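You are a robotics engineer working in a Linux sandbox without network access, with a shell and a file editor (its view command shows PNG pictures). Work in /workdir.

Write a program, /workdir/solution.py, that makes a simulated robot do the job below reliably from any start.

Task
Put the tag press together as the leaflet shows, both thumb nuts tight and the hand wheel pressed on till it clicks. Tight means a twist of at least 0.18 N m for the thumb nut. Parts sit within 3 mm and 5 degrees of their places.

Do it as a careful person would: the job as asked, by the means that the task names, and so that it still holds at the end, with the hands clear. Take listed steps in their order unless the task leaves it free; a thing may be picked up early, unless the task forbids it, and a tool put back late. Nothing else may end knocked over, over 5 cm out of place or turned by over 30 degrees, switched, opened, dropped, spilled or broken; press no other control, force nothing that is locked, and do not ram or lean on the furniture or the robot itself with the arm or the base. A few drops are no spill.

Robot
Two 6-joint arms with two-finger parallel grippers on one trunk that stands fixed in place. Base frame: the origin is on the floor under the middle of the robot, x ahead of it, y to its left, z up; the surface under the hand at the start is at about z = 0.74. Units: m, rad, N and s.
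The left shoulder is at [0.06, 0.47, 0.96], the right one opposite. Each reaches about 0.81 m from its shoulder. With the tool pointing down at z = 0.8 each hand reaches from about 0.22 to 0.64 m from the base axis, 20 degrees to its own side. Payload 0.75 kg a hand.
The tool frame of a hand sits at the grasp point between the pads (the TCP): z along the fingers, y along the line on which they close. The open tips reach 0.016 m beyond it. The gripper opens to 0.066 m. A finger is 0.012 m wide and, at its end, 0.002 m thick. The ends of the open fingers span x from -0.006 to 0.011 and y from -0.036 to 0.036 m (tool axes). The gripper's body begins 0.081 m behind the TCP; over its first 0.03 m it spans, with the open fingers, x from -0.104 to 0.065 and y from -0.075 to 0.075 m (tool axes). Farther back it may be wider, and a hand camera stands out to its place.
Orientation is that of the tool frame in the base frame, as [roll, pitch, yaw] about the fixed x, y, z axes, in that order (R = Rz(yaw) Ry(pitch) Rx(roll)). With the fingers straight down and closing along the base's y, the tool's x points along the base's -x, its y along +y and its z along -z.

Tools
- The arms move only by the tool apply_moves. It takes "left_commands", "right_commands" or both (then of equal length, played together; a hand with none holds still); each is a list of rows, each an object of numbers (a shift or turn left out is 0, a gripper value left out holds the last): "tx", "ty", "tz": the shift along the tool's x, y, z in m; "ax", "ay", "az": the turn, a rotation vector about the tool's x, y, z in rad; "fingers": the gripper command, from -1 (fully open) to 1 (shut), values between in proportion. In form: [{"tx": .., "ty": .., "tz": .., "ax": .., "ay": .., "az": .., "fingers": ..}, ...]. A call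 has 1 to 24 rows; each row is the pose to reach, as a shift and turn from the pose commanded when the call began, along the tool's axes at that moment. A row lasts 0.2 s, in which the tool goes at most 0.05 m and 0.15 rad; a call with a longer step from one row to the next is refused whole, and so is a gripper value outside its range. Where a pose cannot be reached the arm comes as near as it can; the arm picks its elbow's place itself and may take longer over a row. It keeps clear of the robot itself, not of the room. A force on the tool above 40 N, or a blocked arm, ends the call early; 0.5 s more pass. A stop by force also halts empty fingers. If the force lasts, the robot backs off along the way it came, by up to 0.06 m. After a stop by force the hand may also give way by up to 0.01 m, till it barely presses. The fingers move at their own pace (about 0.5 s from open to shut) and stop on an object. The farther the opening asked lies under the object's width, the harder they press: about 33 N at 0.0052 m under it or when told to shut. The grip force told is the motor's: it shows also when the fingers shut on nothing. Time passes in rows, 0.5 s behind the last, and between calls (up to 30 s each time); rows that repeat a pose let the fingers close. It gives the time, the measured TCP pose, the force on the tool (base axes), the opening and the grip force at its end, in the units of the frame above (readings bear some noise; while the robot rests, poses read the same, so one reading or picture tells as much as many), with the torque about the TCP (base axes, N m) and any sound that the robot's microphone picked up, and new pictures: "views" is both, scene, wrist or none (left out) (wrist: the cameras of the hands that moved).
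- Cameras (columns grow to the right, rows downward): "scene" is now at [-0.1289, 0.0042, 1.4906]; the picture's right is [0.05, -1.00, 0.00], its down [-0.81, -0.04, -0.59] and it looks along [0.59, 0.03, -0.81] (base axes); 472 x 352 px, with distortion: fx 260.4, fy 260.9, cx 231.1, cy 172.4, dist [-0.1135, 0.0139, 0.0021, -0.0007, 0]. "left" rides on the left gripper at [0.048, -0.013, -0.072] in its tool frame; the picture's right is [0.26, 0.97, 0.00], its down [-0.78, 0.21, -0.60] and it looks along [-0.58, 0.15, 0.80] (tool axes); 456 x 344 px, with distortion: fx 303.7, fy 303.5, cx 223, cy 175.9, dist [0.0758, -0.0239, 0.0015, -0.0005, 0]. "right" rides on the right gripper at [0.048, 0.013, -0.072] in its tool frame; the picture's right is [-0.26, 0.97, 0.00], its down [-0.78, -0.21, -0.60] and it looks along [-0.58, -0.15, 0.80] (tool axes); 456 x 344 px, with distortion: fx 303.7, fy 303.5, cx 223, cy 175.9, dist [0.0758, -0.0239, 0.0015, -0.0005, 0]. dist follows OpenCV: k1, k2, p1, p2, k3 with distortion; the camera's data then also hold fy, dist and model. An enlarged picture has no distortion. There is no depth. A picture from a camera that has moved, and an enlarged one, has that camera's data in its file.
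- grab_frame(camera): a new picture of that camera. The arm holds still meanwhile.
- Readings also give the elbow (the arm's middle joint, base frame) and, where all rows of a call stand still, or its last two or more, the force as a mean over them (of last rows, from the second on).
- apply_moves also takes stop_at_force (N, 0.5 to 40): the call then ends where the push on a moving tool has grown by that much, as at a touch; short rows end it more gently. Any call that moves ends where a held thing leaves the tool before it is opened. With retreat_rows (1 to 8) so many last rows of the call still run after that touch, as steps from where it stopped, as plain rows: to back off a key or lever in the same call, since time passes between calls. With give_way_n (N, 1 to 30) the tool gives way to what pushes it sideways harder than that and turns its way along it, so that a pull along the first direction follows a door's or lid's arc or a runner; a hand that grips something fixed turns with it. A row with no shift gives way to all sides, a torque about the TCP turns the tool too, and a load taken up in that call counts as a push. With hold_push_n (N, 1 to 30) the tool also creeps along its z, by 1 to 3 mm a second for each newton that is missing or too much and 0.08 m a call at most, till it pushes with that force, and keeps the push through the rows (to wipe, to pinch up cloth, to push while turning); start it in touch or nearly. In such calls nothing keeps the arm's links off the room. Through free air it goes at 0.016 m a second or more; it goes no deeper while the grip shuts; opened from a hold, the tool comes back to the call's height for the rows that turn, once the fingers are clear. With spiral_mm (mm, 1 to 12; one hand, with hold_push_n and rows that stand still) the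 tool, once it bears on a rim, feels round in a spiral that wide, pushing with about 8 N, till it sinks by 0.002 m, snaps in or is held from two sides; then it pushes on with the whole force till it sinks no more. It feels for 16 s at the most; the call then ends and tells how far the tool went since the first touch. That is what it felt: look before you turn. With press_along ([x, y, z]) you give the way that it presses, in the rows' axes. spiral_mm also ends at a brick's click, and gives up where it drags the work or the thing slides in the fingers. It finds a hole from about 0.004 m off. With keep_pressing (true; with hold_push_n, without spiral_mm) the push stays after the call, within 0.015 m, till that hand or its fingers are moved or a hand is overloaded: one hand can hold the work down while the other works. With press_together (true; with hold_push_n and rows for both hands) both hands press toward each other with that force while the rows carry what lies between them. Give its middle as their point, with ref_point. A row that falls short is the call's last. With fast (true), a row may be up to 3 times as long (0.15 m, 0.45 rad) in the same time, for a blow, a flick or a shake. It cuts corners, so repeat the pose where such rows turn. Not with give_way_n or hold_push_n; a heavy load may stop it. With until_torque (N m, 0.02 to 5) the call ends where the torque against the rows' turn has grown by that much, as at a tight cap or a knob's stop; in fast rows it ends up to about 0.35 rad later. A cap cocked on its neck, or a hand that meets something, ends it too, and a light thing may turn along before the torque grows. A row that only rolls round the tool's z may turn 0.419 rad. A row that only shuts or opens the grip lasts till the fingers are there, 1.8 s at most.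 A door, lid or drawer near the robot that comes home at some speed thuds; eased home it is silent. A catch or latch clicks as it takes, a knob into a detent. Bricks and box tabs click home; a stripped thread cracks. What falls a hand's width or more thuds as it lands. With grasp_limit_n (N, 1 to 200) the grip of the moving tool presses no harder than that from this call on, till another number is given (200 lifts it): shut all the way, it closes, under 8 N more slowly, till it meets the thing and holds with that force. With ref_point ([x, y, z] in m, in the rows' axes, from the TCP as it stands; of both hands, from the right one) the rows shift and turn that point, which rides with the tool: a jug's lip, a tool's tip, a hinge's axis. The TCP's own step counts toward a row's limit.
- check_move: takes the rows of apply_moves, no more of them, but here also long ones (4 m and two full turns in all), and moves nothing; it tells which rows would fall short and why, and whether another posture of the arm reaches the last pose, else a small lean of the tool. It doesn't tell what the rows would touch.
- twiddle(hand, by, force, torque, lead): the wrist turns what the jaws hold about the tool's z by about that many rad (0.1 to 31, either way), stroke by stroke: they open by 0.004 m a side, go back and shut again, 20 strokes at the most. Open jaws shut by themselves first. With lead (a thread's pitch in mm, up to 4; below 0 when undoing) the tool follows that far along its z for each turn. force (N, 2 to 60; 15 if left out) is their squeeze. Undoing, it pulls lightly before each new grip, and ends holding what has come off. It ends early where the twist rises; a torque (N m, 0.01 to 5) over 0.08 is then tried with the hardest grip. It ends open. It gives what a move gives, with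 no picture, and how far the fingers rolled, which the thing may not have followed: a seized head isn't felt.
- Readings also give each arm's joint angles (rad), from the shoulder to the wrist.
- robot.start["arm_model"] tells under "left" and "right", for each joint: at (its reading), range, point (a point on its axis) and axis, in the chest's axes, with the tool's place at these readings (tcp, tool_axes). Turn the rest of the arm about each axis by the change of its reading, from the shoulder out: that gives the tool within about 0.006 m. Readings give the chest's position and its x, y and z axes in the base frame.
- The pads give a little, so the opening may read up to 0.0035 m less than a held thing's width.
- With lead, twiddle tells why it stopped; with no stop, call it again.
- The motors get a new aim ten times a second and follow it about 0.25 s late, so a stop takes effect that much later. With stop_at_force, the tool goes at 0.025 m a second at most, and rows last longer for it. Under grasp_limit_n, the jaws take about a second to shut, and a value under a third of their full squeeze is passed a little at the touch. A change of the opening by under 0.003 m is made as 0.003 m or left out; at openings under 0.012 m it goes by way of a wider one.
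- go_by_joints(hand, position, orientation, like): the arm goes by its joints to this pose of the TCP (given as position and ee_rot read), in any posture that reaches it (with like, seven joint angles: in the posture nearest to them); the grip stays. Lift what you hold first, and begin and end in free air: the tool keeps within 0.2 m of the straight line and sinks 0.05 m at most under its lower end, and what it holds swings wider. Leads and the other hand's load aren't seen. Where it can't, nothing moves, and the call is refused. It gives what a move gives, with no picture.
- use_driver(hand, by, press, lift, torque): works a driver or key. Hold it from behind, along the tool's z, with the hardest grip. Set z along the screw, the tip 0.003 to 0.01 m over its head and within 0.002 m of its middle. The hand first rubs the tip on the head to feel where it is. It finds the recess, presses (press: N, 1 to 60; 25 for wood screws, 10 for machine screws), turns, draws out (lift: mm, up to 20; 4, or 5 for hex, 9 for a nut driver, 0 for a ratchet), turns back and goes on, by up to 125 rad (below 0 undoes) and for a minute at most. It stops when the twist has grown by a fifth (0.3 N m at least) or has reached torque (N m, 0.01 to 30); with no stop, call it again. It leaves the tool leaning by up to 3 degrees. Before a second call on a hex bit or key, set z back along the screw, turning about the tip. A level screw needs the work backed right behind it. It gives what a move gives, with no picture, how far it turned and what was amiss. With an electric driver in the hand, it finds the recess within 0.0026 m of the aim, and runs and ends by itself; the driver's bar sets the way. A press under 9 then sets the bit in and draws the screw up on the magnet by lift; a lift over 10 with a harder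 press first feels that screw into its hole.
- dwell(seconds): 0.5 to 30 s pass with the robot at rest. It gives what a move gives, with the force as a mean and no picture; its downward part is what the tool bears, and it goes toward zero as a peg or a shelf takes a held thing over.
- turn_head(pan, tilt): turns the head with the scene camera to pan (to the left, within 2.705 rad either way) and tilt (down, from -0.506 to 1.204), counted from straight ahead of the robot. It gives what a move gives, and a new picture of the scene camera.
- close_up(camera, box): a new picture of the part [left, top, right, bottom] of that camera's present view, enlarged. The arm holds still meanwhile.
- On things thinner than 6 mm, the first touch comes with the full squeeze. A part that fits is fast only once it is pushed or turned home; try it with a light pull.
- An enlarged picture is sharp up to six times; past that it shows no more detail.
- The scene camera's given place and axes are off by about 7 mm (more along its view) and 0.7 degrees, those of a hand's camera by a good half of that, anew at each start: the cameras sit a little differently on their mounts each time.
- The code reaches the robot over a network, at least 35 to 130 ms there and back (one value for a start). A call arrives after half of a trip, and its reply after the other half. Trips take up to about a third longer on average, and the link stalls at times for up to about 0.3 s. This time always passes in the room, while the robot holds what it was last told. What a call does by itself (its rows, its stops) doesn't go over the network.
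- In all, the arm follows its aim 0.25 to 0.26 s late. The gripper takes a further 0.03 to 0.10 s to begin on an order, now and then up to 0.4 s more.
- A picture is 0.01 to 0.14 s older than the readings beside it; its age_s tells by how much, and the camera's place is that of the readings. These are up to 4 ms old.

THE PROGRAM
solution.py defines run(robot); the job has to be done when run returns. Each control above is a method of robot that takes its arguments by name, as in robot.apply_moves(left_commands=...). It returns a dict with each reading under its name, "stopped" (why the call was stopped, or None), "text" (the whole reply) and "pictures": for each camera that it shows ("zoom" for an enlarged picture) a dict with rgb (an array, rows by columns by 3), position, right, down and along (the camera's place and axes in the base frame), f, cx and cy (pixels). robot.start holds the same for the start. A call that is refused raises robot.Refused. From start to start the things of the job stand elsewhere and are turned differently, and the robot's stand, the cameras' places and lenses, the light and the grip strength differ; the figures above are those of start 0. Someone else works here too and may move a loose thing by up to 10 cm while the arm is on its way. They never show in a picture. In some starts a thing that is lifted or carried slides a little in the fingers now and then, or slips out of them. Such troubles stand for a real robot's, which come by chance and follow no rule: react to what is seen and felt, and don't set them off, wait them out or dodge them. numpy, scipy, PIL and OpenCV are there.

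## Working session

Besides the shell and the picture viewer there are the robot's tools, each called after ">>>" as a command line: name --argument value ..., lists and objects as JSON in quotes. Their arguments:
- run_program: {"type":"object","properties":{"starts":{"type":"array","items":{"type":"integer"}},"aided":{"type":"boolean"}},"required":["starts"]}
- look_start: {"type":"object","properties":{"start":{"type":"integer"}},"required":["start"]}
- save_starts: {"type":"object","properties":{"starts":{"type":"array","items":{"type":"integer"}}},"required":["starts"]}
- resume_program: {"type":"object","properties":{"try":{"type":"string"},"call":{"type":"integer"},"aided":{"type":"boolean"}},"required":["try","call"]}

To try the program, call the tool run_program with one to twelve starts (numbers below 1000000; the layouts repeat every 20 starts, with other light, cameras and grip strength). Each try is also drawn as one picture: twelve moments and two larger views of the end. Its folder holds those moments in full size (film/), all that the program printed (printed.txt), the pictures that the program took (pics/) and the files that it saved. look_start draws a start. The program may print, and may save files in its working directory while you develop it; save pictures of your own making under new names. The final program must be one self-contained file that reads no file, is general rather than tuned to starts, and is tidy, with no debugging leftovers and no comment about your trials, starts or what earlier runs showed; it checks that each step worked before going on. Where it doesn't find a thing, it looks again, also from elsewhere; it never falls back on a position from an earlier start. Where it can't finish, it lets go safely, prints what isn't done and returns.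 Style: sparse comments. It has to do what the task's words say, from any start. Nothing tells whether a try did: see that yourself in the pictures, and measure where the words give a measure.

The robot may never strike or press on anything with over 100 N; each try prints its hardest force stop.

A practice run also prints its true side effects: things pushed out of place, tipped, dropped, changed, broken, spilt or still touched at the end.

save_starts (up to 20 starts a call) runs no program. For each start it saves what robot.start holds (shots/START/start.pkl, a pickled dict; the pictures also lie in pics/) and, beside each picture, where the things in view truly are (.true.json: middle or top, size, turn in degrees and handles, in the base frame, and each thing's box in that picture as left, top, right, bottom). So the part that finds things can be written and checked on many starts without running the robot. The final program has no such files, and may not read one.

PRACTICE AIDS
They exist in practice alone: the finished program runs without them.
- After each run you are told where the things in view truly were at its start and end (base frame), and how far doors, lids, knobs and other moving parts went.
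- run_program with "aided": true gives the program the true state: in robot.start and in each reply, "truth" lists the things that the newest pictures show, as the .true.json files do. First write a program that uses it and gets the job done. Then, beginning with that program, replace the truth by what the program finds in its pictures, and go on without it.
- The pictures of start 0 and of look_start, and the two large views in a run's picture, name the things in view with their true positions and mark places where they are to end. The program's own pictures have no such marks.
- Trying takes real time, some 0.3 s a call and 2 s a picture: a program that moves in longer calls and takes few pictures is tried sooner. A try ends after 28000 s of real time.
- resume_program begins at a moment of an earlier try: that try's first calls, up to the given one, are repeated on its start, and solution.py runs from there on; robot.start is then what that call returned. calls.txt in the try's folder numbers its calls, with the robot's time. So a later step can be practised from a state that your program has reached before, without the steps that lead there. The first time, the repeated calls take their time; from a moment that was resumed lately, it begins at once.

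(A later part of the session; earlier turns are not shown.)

```bash
cd /workdir && ls runs/05*/q*_fallen.pkl | tail -3; tail -3 tmp/fall_before.txt | cut -c1-150; grep -A3 "start50/q099\|start50/q141\|start50/q188\|start50/q273\|start44/q128\|start52/q138\|start52/q201\|start48/q305\|start52/q107" tmp/fall_after.txt | cut -c1-150; sed -n '43,120p' src/g_zfallen.py | grep -v '#dev$'
```

```text
runs/053_start66/q152_fallen.pkl
runs/053_start73/q121_fallen.pkl
runs/055_start40/q070_fallen.pkl
       s0.53 v1.07 n2337 d0 tilt168 [  2.  -0. 116.]  11s
start54/q011_fallen.pkl hand wheel true [ 20. -78.  17.] t44
     * s0.54 v1.88 n2287 d1 tilt44 [ 20. -78.  17.]  7s
start44/q128_fallen.pkl brass block true [  58. -301.    4.] t90 [ -51. -265.    9.] t0
       s0.01 v-0.17 n2586 d419 tilt32 [ 83. 132.  15.]  11s
start44/q192_fallen.pkl bridge true [  2.   0. 116.] t12
     * s0.62 v1.92 n2264 d0 tilt12 [  2.  -0. 116.]
--
start48/q305_fallen.pkl bridge true [-161.   78.    3.] t173
       s0.05 v1.73 n1030 d21 tilt92 [-150.   80.   21.]
       s0.04 v1.85 n1133 d21 tilt84 [-147.   85.   17.]  9s
start48/q373_fallen.pkl hand wheel true [ -3. -74.  20.] t52
--
start50/q099_fallen.pkl forked bearing true [-41.  87.  17.] t90
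       s0.27 v2.13 n2365 d14 tilt83 [-39.  94.   5.]
       s0.27 v2.21 n2359 d15 tilt85 [-39.  94.   4.]  30s
start50/q141_fallen.pkl forked bearing true [-41.  87.  17.] t90
       s0.29 v2.77 n2415 d9 tilt88 [-39.  89.   9.]
       s0.29 v2.61 n2387 d10 tilt88 [-38.  91.   8.]  32s
start50/q188_fallen.pkl forked bearing true [-41.  87.  17.] t90
       s0.31 v2.47 n2491 d13 tilt85 [-39.  93.   5.]
       s0.30 v2.33 n2344 d13 tilt89 [-38.  91.   5.]  30s
start50/q232_fallen.pkl forked bearing true [-41.  87.  17.] t90
--
start50/q273_fallen.pkl forked bearing true [-41.  87.  17.] t90
       s0.32 v2.29 n2408 d13 tilt88 [-37.  92.   5.]
       s0.32 v2.03 n2351 d11 tilt89 [-39.  90.   7.]  28s
start50/q314_fallen.pkl forked bearing true [-41.  87.  17.] t90
--
start52/q107_fallen.pkl bed plate true [ 89. 183.  14.] t0
     * s0.51 v1.21 n1940 d1 tilt1 [ 89. 183.  13.]  11s
start52/q138_fallen.pkl steel roller true [  0. -11.  75.] t90
       s0.17 v2.69 n2250 d142 tilt9 [109.  74.  47.]
       s0.16 v1.85 n2351 d153 tilt13 [119.  79.  38.]  33s
start52/q201_fallen.pkl thumb nut true [  81. -247.    8.] t0 [ -46. -161.    8.] t180
       s0.09 v0.34 n206 d151 tilt87 [-137. -140.  126.]
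       s0.09 v0.33 n203 d143 tilt88 [-132. -140.  121.]  6s
start54/q087_fallen.pkl brass block true [-52. -56.  21.] t0 [  16. -122.    9.] t0
    def climb(self, flat, count=4000):
        """Lets many poses climb to where the votes are, freely or flat on the board. Returns them, the best first."""
        rng, turning, sliding = np.random.default_rng(0), 1, 1
        odds = np.maximum(ndimage.gaussian_filter(self.votes, 1), 0).ravel() ** 4 + 1e-12
        R = Rotation.from_quat(rng.normal(size=(count, 4))).as_matrix()
        p = rng.choice(self.grid, count, p=odds / odds.sum())
        p = p - (R @ rng.choice(self.kind.points, count)[..., None])[..., 0]
        if flat:
            lies, turning, sliding = rng.choice(self.kind.lies, count), EZ, 1 - EZ
            R, p[:, 2] = spin(EZ, rng.uniform(0, 2 * np.pi, count)) @ lies[:, :3, :3], lies[:, 2, 3]
        for size, keep in ((8, 2000), (6, 1000), (4, 500), (2, 300), (1, 300)):
            votes = ndimage.gaussian_filter(self.votes, (size - 1) / 5)
            merit = self.mean(R, p, votes)
            for _ in range(24000 // len(p)):
                turned = Rotation.from_rotvec(rng.normal(size=p.shape) * turning * size * 2 * DEG).as_matrix() @ R
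                moved = p + rng.normal(size=p.shape) * sliding * size
                new = self.mean(turned, moved, votes)
                better = new > merit
                R[better], p[better], merit[better] = turned[better], moved[better], new[better]
            best = np.argsort(-merit)[:keep]
            R, p = R[best], p[best]
        return map(pose, p, R)

    def likely_poses(self, flat, count):
        poses = []
        for T in self.climb(flat):
            apart = (offset(self.kind.nearest(T, U), U) / np.repeat([6, 12 * DEG], 3) for U in poses)
            if len(poses) < count and all(np.linalg.norm(x) > 1 for x in apart):
                poses.append(T)
        return poses

    def fit(self, T, prior=spread(8, 12)):
        """Fits the part to the edges in all pictures; the fit counts only as far as the colours bear it out."""
        fit = refine(self.shots, self.kind.shape, T, prior, reaches=(10, 8, 6, 4, 3, 2))
        vote = self.mean(fit.T[None, :3, :3], fit.T[None, :3, 3], self.votes)[0]
        trust = np.clip(vote / 0.6, 0, 1) * min(fit.count / 500, 1) * self.scene.credit(self.kind, fit.T)
        fit.score = fit.score * trust + 0.012 * np.sign(fit.T[2, 2])
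        return fit

    def best_pose(self):
        """The pose that suits both the colours and the edges, or None."""
        rng, score = np.random.default_rng(0), lambda fit: fit.score
        fits = [self.fit(T) for T in self.likely_poses(False, 24)]
        fits += [self.fit(T, spread((8, 8, 1), (2, 2, 12))) for T in self.likely_poses(True, 12)]
        best = max(fits, key=score)
        for _ in range(120):
            if 0.12 < best.score < 0.45:
                jump = rng.normal(size=6) * np.repeat([4, 20 * DEG], 3)
                best = max(best, self.fit(nudged(raised(best.T, -3), jump)), key=score)
        best = max(best, self.fit(best.T @ UPSIDE_DOWN), key=score)
        if best.score < 0.33:
            return None
        return best.T @ UPSIDE_DOWN if self.kind is BED and best.T[2, 2] < 0 else best.T
```

>>> run_program --starts '[86,97,80,81,93,69]'

```text
start 86: the program ran to its end; ended at 3052 s after 1250 calls; force stops 0; side effects: none; picture: runs/058_start86/film.png
truly, at the start (base frame, m): forked bearing middle [0.395, 0.115, 0.772], turned -90.0 degrees; brass pressure block middle [0.363, -0.023, 0.755], turned 87.0 degrees; forked bearing middle [0.382, 0.057, 0.772], turned 178.0 degrees; brass pressure block middle [0.368, -0.24, 0.755], turned -159.0 degrees; black roller middle [0.465, 0.165, 0.76], turned 0.0 degrees; steel roller middle [0.525, 0.155, 0.76], turned 1.0 degrees; press bed plate middle [0.59, 0.172, 0.76], turned 0.0 degrees; press bridge middle [0.588, -0.17, 0.76], turned -90.0 degrees; thumb nut middle [0.533, -0.281, 0.754], turned 18.0 degrees; thumb nut middle [0.459, -0.264, 0.754], turned 29.0 degrees; hand wheel middle [0.506, -0.194, 0.76], turned -16.0 degrees; tag press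 frame middle [0.5, -0.01, 0.807], turned -90.0 degrees; tag press board middle [0.49, -0.01, 0.748], turned -90.0 degrees
truly, at the end (base frame, m): forked bearing middle [0.501, 0.033, 0.796], turned -90.0 degrees; brass pressure block middle [0.5, -0.053, 0.835], turned 91.0 degrees; steel roller middle [0.501, -0.021, 0.821], turned 0.0 degrees; press bed plate middle [0.501, -0.01, 0.803], turned 90.0 degrees; press bridge middle [0.588, -0.17, 0.76], turned -90.0 degrees; thumb nut middle [0.534, -0.281, 0.754], turned 18.0 degrees; thumb nut middle [0.46, -0.264, 0.754], turned 29.0 degrees; hand wheel middle [0.506, -0.194, 0.76], turned -16.0 degrees
Trying again: the brass block slipped out of the fingers
Trying again: the brass block had to be drawn clear first
Trying again: the brass block is not where it was seen
Trying again: no brass block is in sight
Trying again: no brass block is in sight
Trying again: no brass block is in sight
Trying again: no brass block is in sight
Trying again: no brass block is in sight
Trying again: no brass block is in sight
Trying again: no brass block is in sight
Trying again: no brass block is in sight
Trying again: no brass block is in sight
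Trying again: no brass block is in sight
Not finished: a brass block is not in its place, and the steps after it are not done.

start 97: the program ran to its end; ended at 2972 s after 1377 calls; force stops 3, the hardest at 40 N; side effects: none; picture: runs/058_start97/film.png
truly, at the start (base frame, m): forked bearing middle [0.402, 0.039, 0.772], turned 81.0 degrees; brass pressure block middle [0.375, -0.063, 0.755], turned 110.0 degrees; forked bearing middle [0.407, 0.111, 0.772], turned 96.0 degrees; brass pressure block middle [0.402, -0.296, 0.755], turned 26.0 degrees; black roller middle [0.465, 0.115, 0.76], turned 0.0 degrees; steel roller middle [0.525, 0.104, 0.76], turned 1.0 degrees; press bed plate middle [0.59, 0.122, 0.76], turned 0.0 degrees; press bridge middle [0.588, -0.22, 0.76], turned -90.0 degrees; thumb nut middle [0.465, -0.243, 0.754], turned -8.0 degrees; thumb nut middle [0.336, -0.211, 0.751], turned 92.0 degrees; hand wheel middle [0.519, -0.337, 0.76], turned -49.0 degrees; tag press frame middle [0.5, -0.06, 0.807], turned -90.0 degrees; tag press board middle [0.49, -0.06, 0.748], turned -90.0 degrees
truly, at the end (base frame, m): steel roller middle [0.508, -0.079, 0.821], turned 8.0 degrees; press bed plate middle [0.508, -0.068, 0.803], turned 95.0 degrees; press bridge middle [0.508, -0.067, 0.85], turned -85.0 degrees; thumb nut middle [0.531, -0.109, 0.862], turned -152.0 degrees; thumb nut middle [0.336, -0.211, 0.751], turned 92.0 degrees; hand wheel middle [0.52, -0.337, 0.76], turned -49.0 degrees
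Trying again: the brass block slipped out of the fingers
Trying again: the fingers missed the brass block
Trying again: the fingers missed the brass block
Trying again: the fingers missed the brass block
Trying again: the fingers missed the bridge
Trying again: the hand has left the thumb nut
A thumb nut is tight, at 0.34 N m.
Trying again: the thumb nut is not where it was seen
Trying again: the thumb nut is not where it was seen
Trying again: the thumb nut is not where it was seen
Trying again: the left arm was stopped: stopped in row 13 (left hand): the arm was blocked; the commanded pose is now the measured one
Trying again: the left arm was stopped: stopped in row 13 (left hand): the arm was blocked; the commanded pose is now the measured one
Trying again: the left arm was stopped: stopped in row 21 (left hand): the force on the tool passed its limit at 40 N (the readings are from after the stop); the commanded pose is now the measured one
Trying again: the left arm was stopped: stopped in row 14 (left hand): the arm was blocked; the commanded pose is now the measured one
Trying again: the left arm was stopped: stopped in row 13 (left hand): the arm was blocked; the commanded pose is now the measured one
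Trying again: the left arm was stopped: stopped in row 22 (left hand): the force on the tool passed its limit at 40 N (the readings are from after the stop); the commanded pose is now the measured one
Trying again: the thumb nut is not where it was seen
Trying again: the left arm was stopped: stopped in row 13 (left hand): the arm was blocked; the commanded pose is now the measured one
Trying again: the left arm was stopped: stopped in row 23 (left hand): the force on the tool passed its limit at 40 N (the readings are from after the stop); the commanded pose is now the measured one
Trying again: the left arm was stopped: stopped in row 13 (left hand): the arm was blocked; the commanded pose is now the measured one
Not finished: a thumb nut is not in its place, and the steps after it are not done.

start 80: the program ran to its end; ended at 1578 s after 791 calls; force stops 0; side effects: none; picture: runs/058_start80/film.png
truly, at the start (base frame, m): forked bearing middle [0.394, 0.287, 0.772], turned 124.0 degrees; brass pressure block middle [0.433, -0.159, 0.755], turned 166.0 degrees; forked bearing middle [0.381, 0.34, 0.772], turned 156.0 degrees; brass pressure block middle [0.523, -0.019, 0.755], turned 99.0 degrees; black roller middle [0.465, 0.265, 0.76], turned 0.0 degrees; steel roller middle [0.525, 0.254, 0.76], turned 1.0 degrees; press bed plate middle [0.59, 0.272, 0.76], turned 0.0 degrees; press bridge middle [0.588, -0.07, 0.76], turned -90.0 degrees; thumb nut middle [0.449, -0.091, 0.754], turned -21.0 degrees; thumb nut middle [0.347, 0.158, 0.754], turned -158.0 degrees; hand wheel middle [0.533, -0.21, 0.757], turned 148.0 degrees; tag press frame middle [0.5, 0.09, 0.807], turned -90.0 degrees; tag press board middle [0.49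, 0.09, 0.748], turned -90.0 degrees
truly, at the end (base frame, m): forked bearing middle [0.497, 0.049, 0.796], turned -91.0 degrees; brass pressure block middle [0.498, 0.135, 0.835], turned 90.0 degrees; forked bearing middle [0.498, 0.135, 0.796], turned 89.0 degrees; brass pressure block middle [0.497, 0.049, 0.835], turned 90.0 degrees; black roller middle [0.497, 0.092, 0.785], turned -1.0 degrees; steel roller middle [0.497, 0.082, 0.821], turned -1.0 degrees; press bed plate middle [0.498, 0.092, 0.803], turned 90.0 degrees; press bridge middle [0.498, 0.092, 0.85], turned -90.0 degrees; thumb nut middle [0.517, 0.049, 0.862], turned 24.0 degrees; thumb nut middle [0.478, 0.135, 0.862], turned -166.0 degrees; hand wheel middle [0.496, 0.014, 0.821], turned 179.0 degrees
A thumb nut is tight, at 0.38 N m.
A thumb nut is tight, at 0.46 N m.
The press is assembled.

start 81: the program ran to its end; ended at 1360 s after 705 calls; force stops 0; side effects: none; picture: runs/058_start81/film.png
truly, at the start (base frame, m): forked bearing middle [0.366, 0.05, 0.772], turned 28.0 degrees; brass pressure block middle [0.474, -0.292, 0.755], turned 138.0 degrees; forked bearing middle [0.344, 0.156, 0.772], turned 52.0 degrees; brass pressure block middle [0.384, -0.317, 0.755], turned -168.0 degrees; black roller middle [0.415, 0.115, 0.76], turned 0.0 degrees; steel roller middle [0.475, 0.105, 0.76], turned 1.0 degrees; press bed plate middle [0.54, 0.122, 0.76], turned 0.0 degrees; press bridge middle [0.538, -0.22, 0.76], turned -90.0 degrees; thumb nut middle [0.317, -0.298, 0.754], turned 127.0 degrees; thumb nut middle [0.325, -0.232, 0.754], turned 172.0 degrees; hand wheel middle [0.317, -0.108, 0.76], turned -110.0 degrees; tag press frame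 middle [0.45, -0.06, 0.807], turned -90.0 degrees; tag press board middle [0.44, -0.06, 0.748], turned -90.0 degrees; tag press leaflet middle [0.702, -0.048, 0.873], turned -90.0 degrees
truly, at the end (base frame, m): forked bearing middle [0.447, -0.101, 0.796], turned -91.0 degrees; forked bearing middle [0.449, -0.015, 0.796], turned -92.0 degrees; brass pressure block middle [0.449, -0.015, 0.835], turned 89.0 degrees; black roller middle [0.448, -0.059, 0.785], turned -1.0 degrees; steel roller middle [0.448, -0.068, 0.821], turned -2.0 degrees; press bed plate middle [0.447, -0.058, 0.803], turned 89.0 degrees; press bridge middle [0.448, -0.058, 0.85], turned -92.0 degrees; thumb nut middle [0.429, -0.015, 0.862], turned -93.0 degrees; thumb nut middle [0.467, -0.102, 0.862], turned 133.0 degrees; hand wheel middle [0.446, -0.136, 0.821], turned 178.0 degrees; tea towel middle [0.643, 0.377, 0.762], its own corners [[0.779, 0.391, 0.741], [0.659, 0.439, 0.741], [0.516, 0.293, 0.741], [0.623, 0.431, 0.77]], 20% lying open
Trying again: the brass block slipped out of the fingers
A thumb nut is tight, at 0.43 N m.
A thumb nut is tight, at 0.39 N m.
The press is assembled.

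start 93: the program ran to its end; ended at 1344 s after 671 calls; force stops 0; side effects: none; picture: runs/058_start93/film.png
truly, at the start (base frame, m): forked bearing middle [0.366, 0.052, 0.772], turned 101.0 degrees; brass pressure block middle [0.443, -0.177, 0.755], turned 152.0 degrees; forked bearing middle [0.349, 0.172, 0.772], turned 159.0 degrees; brass pressure block middle [0.274, -0.31, 0.75], turned 0.0 degrees; black roller middle [0.415, 0.115, 0.76], turned -1.0 degrees; steel roller middle [0.475, 0.104, 0.76], turned 1.0 degrees; press bed plate middle [0.54, 0.122, 0.76], turned 0.0 degrees; press bridge middle [0.538, -0.22, 0.76], turned -90.0 degrees; thumb nut middle [0.342, -0.288, 0.754], turned 103.0 degrees; thumb nut middle [0.507, -0.309, 0.754], turned -83.0 degrees; hand wheel middle [0.308, -0.073, 0.76], turned 92.0 degrees; tag press frame middle [0.45, -0.06, 0.807], turned -90.0 degrees; tag press board middle [0.44, -0.06, 0.748], turned -90.0 degrees; tea towel middle [0.643, 0.377, 0.762], its own corners [[0.779, 0.391, 0.741], [0.659, 0.439, 0.741], [0.516, 0.293, 0.741], [0.623, 0.43, 0.77]], 20% lying open; tag press leaflet middle [0.737, -0.045, 0.873], turned -84.0 degrees
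truly, at the end (base frame, m): forked bearing middle [0.45, -0.018, 0.796], turned 90.0 degrees; brass pressure block middle [0.449, -0.018, 0.835], turned -90.0 degrees; black roller middle [0.449, -0.061, 0.785], turned 0.0 degrees; steel roller middle [0.45, -0.071, 0.821], turned 0.0 degrees; press bed plate middle [0.449, -0.062, 0.803], turned 90.0 degrees; press bridge middle [0.449, -0.061, 0.85], turned -90.0 degrees; thumb nut middle [0.469, -0.105, 0.862], turned 153.0 degrees; thumb nut middle [0.43, -0.018, 0.862], turned 15.0 degrees; hand wheel middle [0.45, -0.139, 0.821], turned 180.0 degrees; tea towel middle [0.643, 0.377, 0.762], its own corners [[0.779, 0.391, 0.741], [0.659, 0.439, 0.741], [0.516, 0.293, 0.741], [0.623, 0.43, 0.77]], 20% lying open
A thumb nut is tight, at 0.35 N m.
A thumb nut is tight, at 0.38 N m.
The press is assembled.

start 69: the program ran to its end; ended at 1433 s after 742 calls; force stops 0; side effects: none; picture: runs/058_start69/film.png
truly, at the start (base frame, m): forked bearing middle [0.345, 0.165, 0.772], turned -90.0 degrees; brass pressure block middle [0.467, -0.238, 0.755], turned 84.0 degrees; forked bearing middle [0.359, 0.238, 0.772], turned -143.0 degrees; brass pressure block middle [0.305, -0.187, 0.755], turned 0.0 degrees; black roller middle [0.415, 0.215, 0.76], turned 0.0 degrees; steel roller middle [0.475, 0.205, 0.76], turned 1.0 degrees; press bed plate middle [0.54, 0.222, 0.76], turned 0.0 degrees; press bridge middle [0.538, -0.12, 0.76], turned -90.0 degrees; thumb nut middle [0.319, -0.092, 0.754], turned 10.0 degrees; thumb nut middle [0.326, -0.024, 0.754], turned -76.0 degrees; hand wheel middle [0.431, -0.118, 0.76], turned 159.0 degrees; tag press frame middle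 [0.45, 0.04, 0.807], turned -90.0 degrees; tag press board middle [0.44, 0.04, 0.748], turned -90.0 degrees; tag press leaflet middle [0.723, 0.068, 0.873], turned -86.0 degrees
truly, at the end (base frame, m): forked bearing middle [0.454, 0.078, 0.796], turned 87.0 degrees; brass pressure block middle [0.449, -0.008, 0.835], turned -93.0 degrees; forked bearing middle [0.449, -0.009, 0.796], turned 87.0 degrees; brass pressure block middle [0.454, 0.078, 0.835], turned 87.0 degrees; black roller middle [0.451, 0.035, 0.785], turned -3.0 degrees; steel roller middle [0.451, 0.025, 0.821], turned -3.0 degrees; press bed plate middle [0.452, 0.034, 0.803], turned -93.0 degrees; press bridge middle [0.452, 0.035, 0.85], turned -93.0 degrees; thumb nut middle [0.469, -0.01, 0.862], turned -92.0 degrees; thumb nut middle [0.434, 0.078, 0.862], turned 147.0 degrees; hand wheel middle [0.447, -0.043, 0.821], turned -3.0 degrees
Trying again: the left arm was stopped: stopped in row 18 (left hand): the arm was blocked; the commanded pose is now the measured one
A thumb nut is tight, at 0.34 N m.
A thumb nut is tight, at 0.34 N m.
The press is assembled.
```

```bash
cd /workdir; ls runs | tail -12; wc -l src/*; cat sumd.sh; wc runs/058_start97/notes.txt runs/058_start86/notes.txt
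```

```text
057_start83
057_start86
057_start87
057_start93
057_start97
057_start98
058_start69
058_start80
058_start81
058_start86
058_start93
058_start97
   207 src/a_geom.py
    63 src/a_hooks.py
    95 src/b_view.py
   122 src/c_fit.py
   129 src/d_shapes.py
   127 src/d_zkinds.py
    61 src/e_kin.py
   259 src/f_arm.py
   192 src/g_scene.py
   100 src/g_zfallen.py
   270 src/h_bench.py
   214 src/i_plan.py
   234 src/j_steps.py
   321 src/k_job.py
  2394 total
#!/bin/bash
# sumd.sh RUNPREFIX : troubles only
for d in /workdir/runs/$1*; do echo "## $(basename $d)"; grep -E "^TROUBLE|^NOT SEATED|^=====|^CHECKPOINT" $d/notes.txt | python3 -c "
import sys
out=[];ck=''
for l in sys.stdin:
    if l.startswith('CHECK'): ck=l.split()[1]
    elif l.startswith('TROUBLE') or l.startswith('NOT'):
        t=l.replace('TROUBLE ','').strip()[:70]
        if 'slipped out' in t and out and 'INJECT' in out[-1][1]: continue
        if out and out[-1][1]==t: out[-1][2]+=1
        else: out.append([ck,t,1])
print(' '.join(('\n' if 'INJECT' in t else '| ')+f'{c}:{t}'+(f' x{n}' if n>1 else '') for c,t,n in out))
"; tail -1 $d/printed.txt; done
  1651  16059 101018 runs/058_start97/notes.txt
  1679  14952  97536 runs/058_start86/notes.txt
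  3330  31011 198554 total
```

```bash
cd /workdir; cat src/f_arm.py | cut -c1-160
```

```text
# ---------------------------------------------------------------- the arms

class Trouble(Exception):
    """A step went wrong in a way that another try may mend."""


class Slipped(Trouble):
    """A held part has left the fingers."""


class Arm:
    """One arm. Poses are true ones in the frame's axes; joint angles are those of the readings."""
    # joint offsets, base, camera mount, sag of shoulder, elbow and wrist
    UNCERTAIN = np.r_[np.array([1, 1, 1, 2, 2, 3]) * DEG, 10, 10, 10, np.array([0.4, 0.4, 0.8]) * DEG,
                      5, 5, 5, np.full(3, 0.5 * DEG), np.full(4, 0.5 * DEG)]
    # how far the joints hang below their command, and how far friction holds them back either way
    SAG = np.array([0, 0.5, 0.3, 0, 0, 0]) * DEG
    PLAY = np.array([[-0.24, -0.8, -0.4, -0.04, -0.12, -0.28], [0.24, 0.42, 0.28, 0.04, 0.12, 0.28]]) * DEG
    STIFFNESS = np.array([72, 140, 133, 36, 36, 18])
    TRUNK, TRUNK_RADIUS = np.array([-35, 0, -230]), 184

    def __init__(self, robot, name):
        start = robot.start
        self.robot, self.name = robot, name
        self.side = 1 if name == 'left' else -1
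        chest = pose(1000 * np.array(start['chest position']), np.array(start['chest axes']).T)
        self.chain = Chain(start['arm_model'][name], chest)
        self.read(start)
        self.aim, self.play_range, self.fingers = self.q, self.PLAY.copy(), -1.0
        self.lens = View(start['pictures'][name])
        self.told_mount = inv(self.reading) @ self.lens.told
        self.mount, self.origin, self.nudge = self.told_mount, np.eye(4), np.eye(4)
        self.errors, self.sightings = np.zeros(len(self.UNCERTAIN)), []
        self.other = self.held = self.grip = self.in_hand = self.board_tone = None
        self._hands, self.busy, self.heard = {}, False, ''
        self.home = self.chain.inverse(pose((270, 420 * self.side, 1000), DOWN))[0]

    def read(self, reply):
        get = lambda key: np.array(reply[f'{self.name}_{key}'], float)
        self.reading = pose(1000 * get('position'), Rotation.from_euler('xyz', get('ee_rot')).as_matrix())
        q, joints = self.chain.inverse(self.reading)[0], get('joint angles')[Chain.JOINTS]
        self.q = q if np.abs(q - joints).max() < 0.02 else joints
        self.width, self.moment, self.reply = 1000 * float(get('width')), get('moment'), reply
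        steady = f'{self.name}_mean force' in reply and not reply['stopped']
        self.force = get('mean force' if steady else 'ft_force')

    # calibration

    def bent(self, q, errors):
        _, points, axes = self.chain.frames(q)
        lever = np.cross(points[5] - points, -EZ)
        sag = (lever * axes).sum(1)[1:5] / [500, 300, 100, 100]
        return errors[:6] + np.r_[0, errors[18:] * sag, 0]

    def base(self, errors):
        return pose(self.chain.shoulder) @ screw(errors[6:12]) @ pose(-self.chain.shoulder)

    def model(self, q, errors):
        """The camera's pose in the robot's base frame."""
        return self.base(errors) @ self.chain.forward(q + self.bent(q, errors)) @ self.told_mount @ screw(errors[12:18])

    def camera(self, q=None):
        return self.origin @ self.nudge @ self.model(self.q if q is None else q, self.errors)

    def tool(self, q=None):
        return self.camera(q) @ inv(self.mount)

    def rough_joints(self, T):
        """Joint angles for one tool pose or many, sag left out, and the reach left over."""
        e = self.errors
        q, spare = self.chain.inverse(inv(self.origin @ self.nudge @ self.base(e)) @ T @ self.mount
                                      @ inv(self.told_mount @ screw(e[12:18])))
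        q = q - e[:6]
        return q, np.minimum(spare, 2.5 * (self.chain.limits[1, 1] - q[..., 1]) / DEG)

    def joints(self, T):
        q = self.rough_joints(T)[0]
        return q + self.errors[:6] - self.bent(q + self.errors[:6] - self.bent(q, self.errors), self.errors)

    def strain(self, T, give=0):
        """How awkward it is to hold the tool so, or up to give mm nearer: 0 is easy, infinite is out of reach."""
        q, spare = self.rough_joints(T)
        spare = spare + give
        room = np.minimum(q - self.chain.limits[:, 0], self.chain.limits[:, 1] - q)[..., [0, 3, 4, 5]].min(-1) / DEG
        bend, roll = q[..., 4] / DEG, np.abs(q[..., 3]) / DEG
        margins = np.array([(spare - 4) / 30, (room - 6) / 20, (bend - 12) / 25, (self.trunk_gap(T) + give) / 30])
        return np.where((margins > 0).all(0) & (roll < 125), 3 * (np.maximum(1 - margins, 0) ** 2).sum(0), np.inf)

    def trunk_gap(self, T):
        """How far the hand stays from the space round the robot's own trunk."""
        rows = (inv(self.origin @ pose(self.chain.shoulder + self.TRUNK)) @ T)[..., [0, 2], :]
        beyond = np.maximum(rows[..., :3] @ self.hand(FULL_OPENING)[1].points.T + rows[..., 3:], 0)
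        return np.linalg.norm(beyond, axis=-2).min(-1) - self.TRUNK_RADIUS

    def within_reach(self, T):
        """The pose, drawn toward the shoulder if it lies too far out."""
        for _ in range(12):
            spare = self.rough_joints(T)[1]
            if spare > 3:
                break
            inward = apply(self.origin, self.chain.shoulder) - apply(T, self.chain.wrist)
            T = pose(unit(inward * [1, 1, 0]) * (4 - spare) / 2) @ T
        return T

    def calibrate(self, camera, info):
        """Takes in the camera's measured pose; info is in the camera's axes."""
        camera, floor = inv(self.origin) @ camera, np.linalg.inv(spread(0.25, 0.12))
        weight = np.linalg.cholesky(np.linalg.inv(np.linalg.inv(info + spread(30, 10)) + floor)).T
        self.sightings = [s for s in self.sightings if np.abs(s[0] - self.q).max() > 3 * DEG][-15:]
        self.sightings.append((self.q, inv(camera), weight))

        def misfit(x):
            return np.concatenate([w @ twist(back @ self.model(q, x * self.UNCERTAIN))
                                   for q, back, w in self.sightings] + [x])

        x = self.errors / self.UNCERTAIN
        for _ in range(2 if len(self.sightings) < 4 else 1):
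            r = misfit(x)
            J = np.array([misfit(x + d) - r for d in 1e-3 * np.eye(len(x))]).T / 1e-3
            x = x - np.linalg.lstsq(J, r, rcond=None)[0]
        self.errors = x * self.UNCERTAIN
        model = self.model(self.q, self.errors)
        rest = np.linalg.solve(info + spread(0.4, 0.15), info @ twist(inv(model) @ camera))
        self.nudge = model @ screw(rest) @ inv(model)

    def hand(self, width=None):
        """The fingers' shape, the palm's shape, and points on both."""
        width = round(self.width if width is None else width)
        if width not in self._hands:
            fingers, palm = finger_solids(width), palm_solids(self.told_mount[:3, 3])
            self._hands[width] = (Shape(fingers), Shape(palm), surface_points(fingers, 4), surface_points(palm, 10))
        return self._hands[width]

    def bulk(self):
        """Points on the hand and on what it holds, in the tool's axes."""
        held = [apply(self.in_hand, self.held.kind.points)] if self.held else []
        return np.vstack([self.hand()[2][::3], self.hand()[3]] + held)

    # moving

    def tension(self):
        """How far the motors' aims lead the joints, going by the force that they report."""
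        _, points, axes = self.chain.frames(self.q)
        torque = np.r_[np.cross(axes[:3], points[4] - points[:3]) @ self.force / 1000, axes[3:] @ self.moment]
        return -torque / self.STIFFNESS * [1, 1, 1, 0.3, 1, 1]

    def rebase(self, reply):
        """Reckons the aim anew, after the robot has changed it."""
        self.read(reply)
        self.aim = self.q + self.tension()

    def play(self, aims, free=False, **options):
        """Sends joint aims, one row each, and lets the arm settle. Returns why the call was stopped, if it was."""
        aims, start = list(aims) + [aims[-1]] * 2, self.aim
        for end in range((len(aims) - 1) % 24 + 1, len(aims) + 1, 24):
            back, rows = inv(self.chain.forward(self.aim - self.SAG)), []
            for aim in aims[max(end - 24, 0):end]:
                x = twist(back @ self.chain.forward(aim - self.SAG)) * [0.001, 0.001, 0.001, 1, 1, 1]
                rows.append(dict(zip(('tx', 'ty', 'tz', 'ax', 'ay', 'az', 'fingers'), map(float, [*x, self.fingers]))))
            self.read(self.robot.apply_moves(**{f'{self.name}_commands': rows}, **options))
            self.heard += ''.join(line for line in self.reply['text'].splitlines() if line.startswith('heard'))
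            if said(self): note('  said', self.name, said(self))  #dev
            self.aim = aims[end - 1]
            if self.reply['stopped']:
                self.rebase(self.reply)
                self.other.rebase(self.reply)
                return self.reply['stopped']
        trust = min(0.4 + 2 * np.abs(self.aim - start)[:5].max(), 1) * np.repeat([1, free], 3)
        self.aim = self.aim + trust * (self.q + self.tension() - self.aim)
        return None

    def rows_along(self, aims, pace):
        """Fills in aims on the way, at most pace mm a row. A pace over 50 makes fast rows."""
        rows, last, most = [], self.aim, np.array([46, 0.142]) * (3 if pace > 50 else 1)
        for aim in aims:
            x = twist(inv(self.chain.forward(last)) @ self.chain.forward(aim))
            n = int(max(np.linalg.norm(x[:3]) / pace, np.abs(aim - last).max() / (0.03 + pace / 300))) + 1
            while True:
                part = [last + (aim - last) * k / n for k in range(n + 1)]
                T = [self.chain.forward(q - self.SAG) for q in part]
                steps = np.array([twist(inv(a) @ b) for a, b in zip(T, T[1:])]).reshape(n, 2, 3)
                if (np.linalg.norm(steps, axis=2) < most).all():
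                    break
                n += 1
            rows += part[1:]
            last = aim
        return rows

    def wind_up(self, force, point):
        """How far the aims must lead the joints for a point in the hand to push with this force."""
        T, points, axes = self.chain.frames(self.q)
        return np.cross(axes, apply(T, point) - points) @ (force @ self.origin[:3, :3]) / 1000 / self.STIFFNESS

    def aims_for(self, path, force=None):
        """Aims for a path of joint angles, each joint led by what its friction and the force take."""
        lead, last, aims = np.clip(self.aim - self.q, *self.play_range), self.q, []
        load = 0 if force is None else self.wind_up(force, self.in_hand[:3, 3] if self.held else PAD)
        for q in path:
            moves = np.abs(q - last) > 0.08 * DEG
            lead, last = np.where(moves, np.where(q < last, *self.play_range), lead), np.where(moves, q, last)
            aims.append(q + lead + load)
        return aims

    def line(self, A, B, step=12.0):
        """Joint angles along the straight way from tool pose A to B."""
        x = twist(inv(A) @ B)
        n = int(max(np.linalg.norm(x[:3]) / step, np.linalg.norm(x[3:]) / 0.08)) + 1
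        return [self.joints(self.within_reach(A @ screw(x * (k + 1) / n))) for k in range(n)]

    def run(self, path, pace, force=None):
        """Follows a path of joint angles. Without a force it lies in free air, and teaches the joints' friction."""
        last = path[-1] - ([self.q] + path)[-2]
        stopped = self.play(self.rows_along(self.aims_for(path, force), pace), force is None, fast=pace > 50)
        if self.has_lost_hold():
            raise Slipped(f'the {self.held.kind.name} slipped out of the fingers')
        if stopped:
            raise Trouble(f'the {self.name} arm was stopped: {stopped}')
        if force is None:
            felt = np.clip(self.tension(), 2 * self.PLAY[0], 2 * self.PLAY[1])
            self.play_range += 0.2 * (np.outer(SIDES, last) > 0.5 * DEG) * (felt - self.play_range)

    def has_lost_hold(self):
        return self.held is not None and self.width < self.grip.width - 8

    def trail(self, force):
        """How far the tool has to trail its command to push with this force."""
        command = self.chain.forward(self.q + self.wind_up(force, PAD))
        return np.linalg.norm((command - self.chain.forward(self.q))[:3, 3])

    def push(self, poses, force):
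        """Pushes on what the hand touches, and meanwhile takes it through these poses, slid along with the push."""
        way, lead = unit(force), self.wind_up(force, PAD) + self.play_range.mean(0)
        slide = pose(way * ((self.tool() - poses[-1])[:3, 3] @ way))
        return self.play(self.rows_along([self.joints(self.within_reach(slide @ T)) + lead for T in poses], 20))

    def move(self, T, pace=13.0, force=None):
        self.run(self.line(self.tool(), T), pace, force)

    def wipe(self, T, force):
        """Goes to a pose while bearing down with this force."""
        rows = [self.aim] * 4 + self.rows_along([self.aim + q - self.q for q in self.line(self.tool(), T)], 6)
        self.play(rows, hold_push_n=force, press_along=(-T[2, :3]).tolist())
        self.rebase(self.reply)

    def ease(self):
        """Stops pushing."""
        self.play(self.rows_along([self.q + self.play_range.mean(0)], 10))

    def set_opening(self, width):
        self.fingers = float(np.clip(1 - 2 * width / FULL_OPENING, -1, 1))

    def open_to(self, width):
        self.set_opening(width)
        self.play([self.aim])

    def look(self):
        return View(self.robot.grab_frame(camera=self.name)['pictures'][self.name], self.board_tone)
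```

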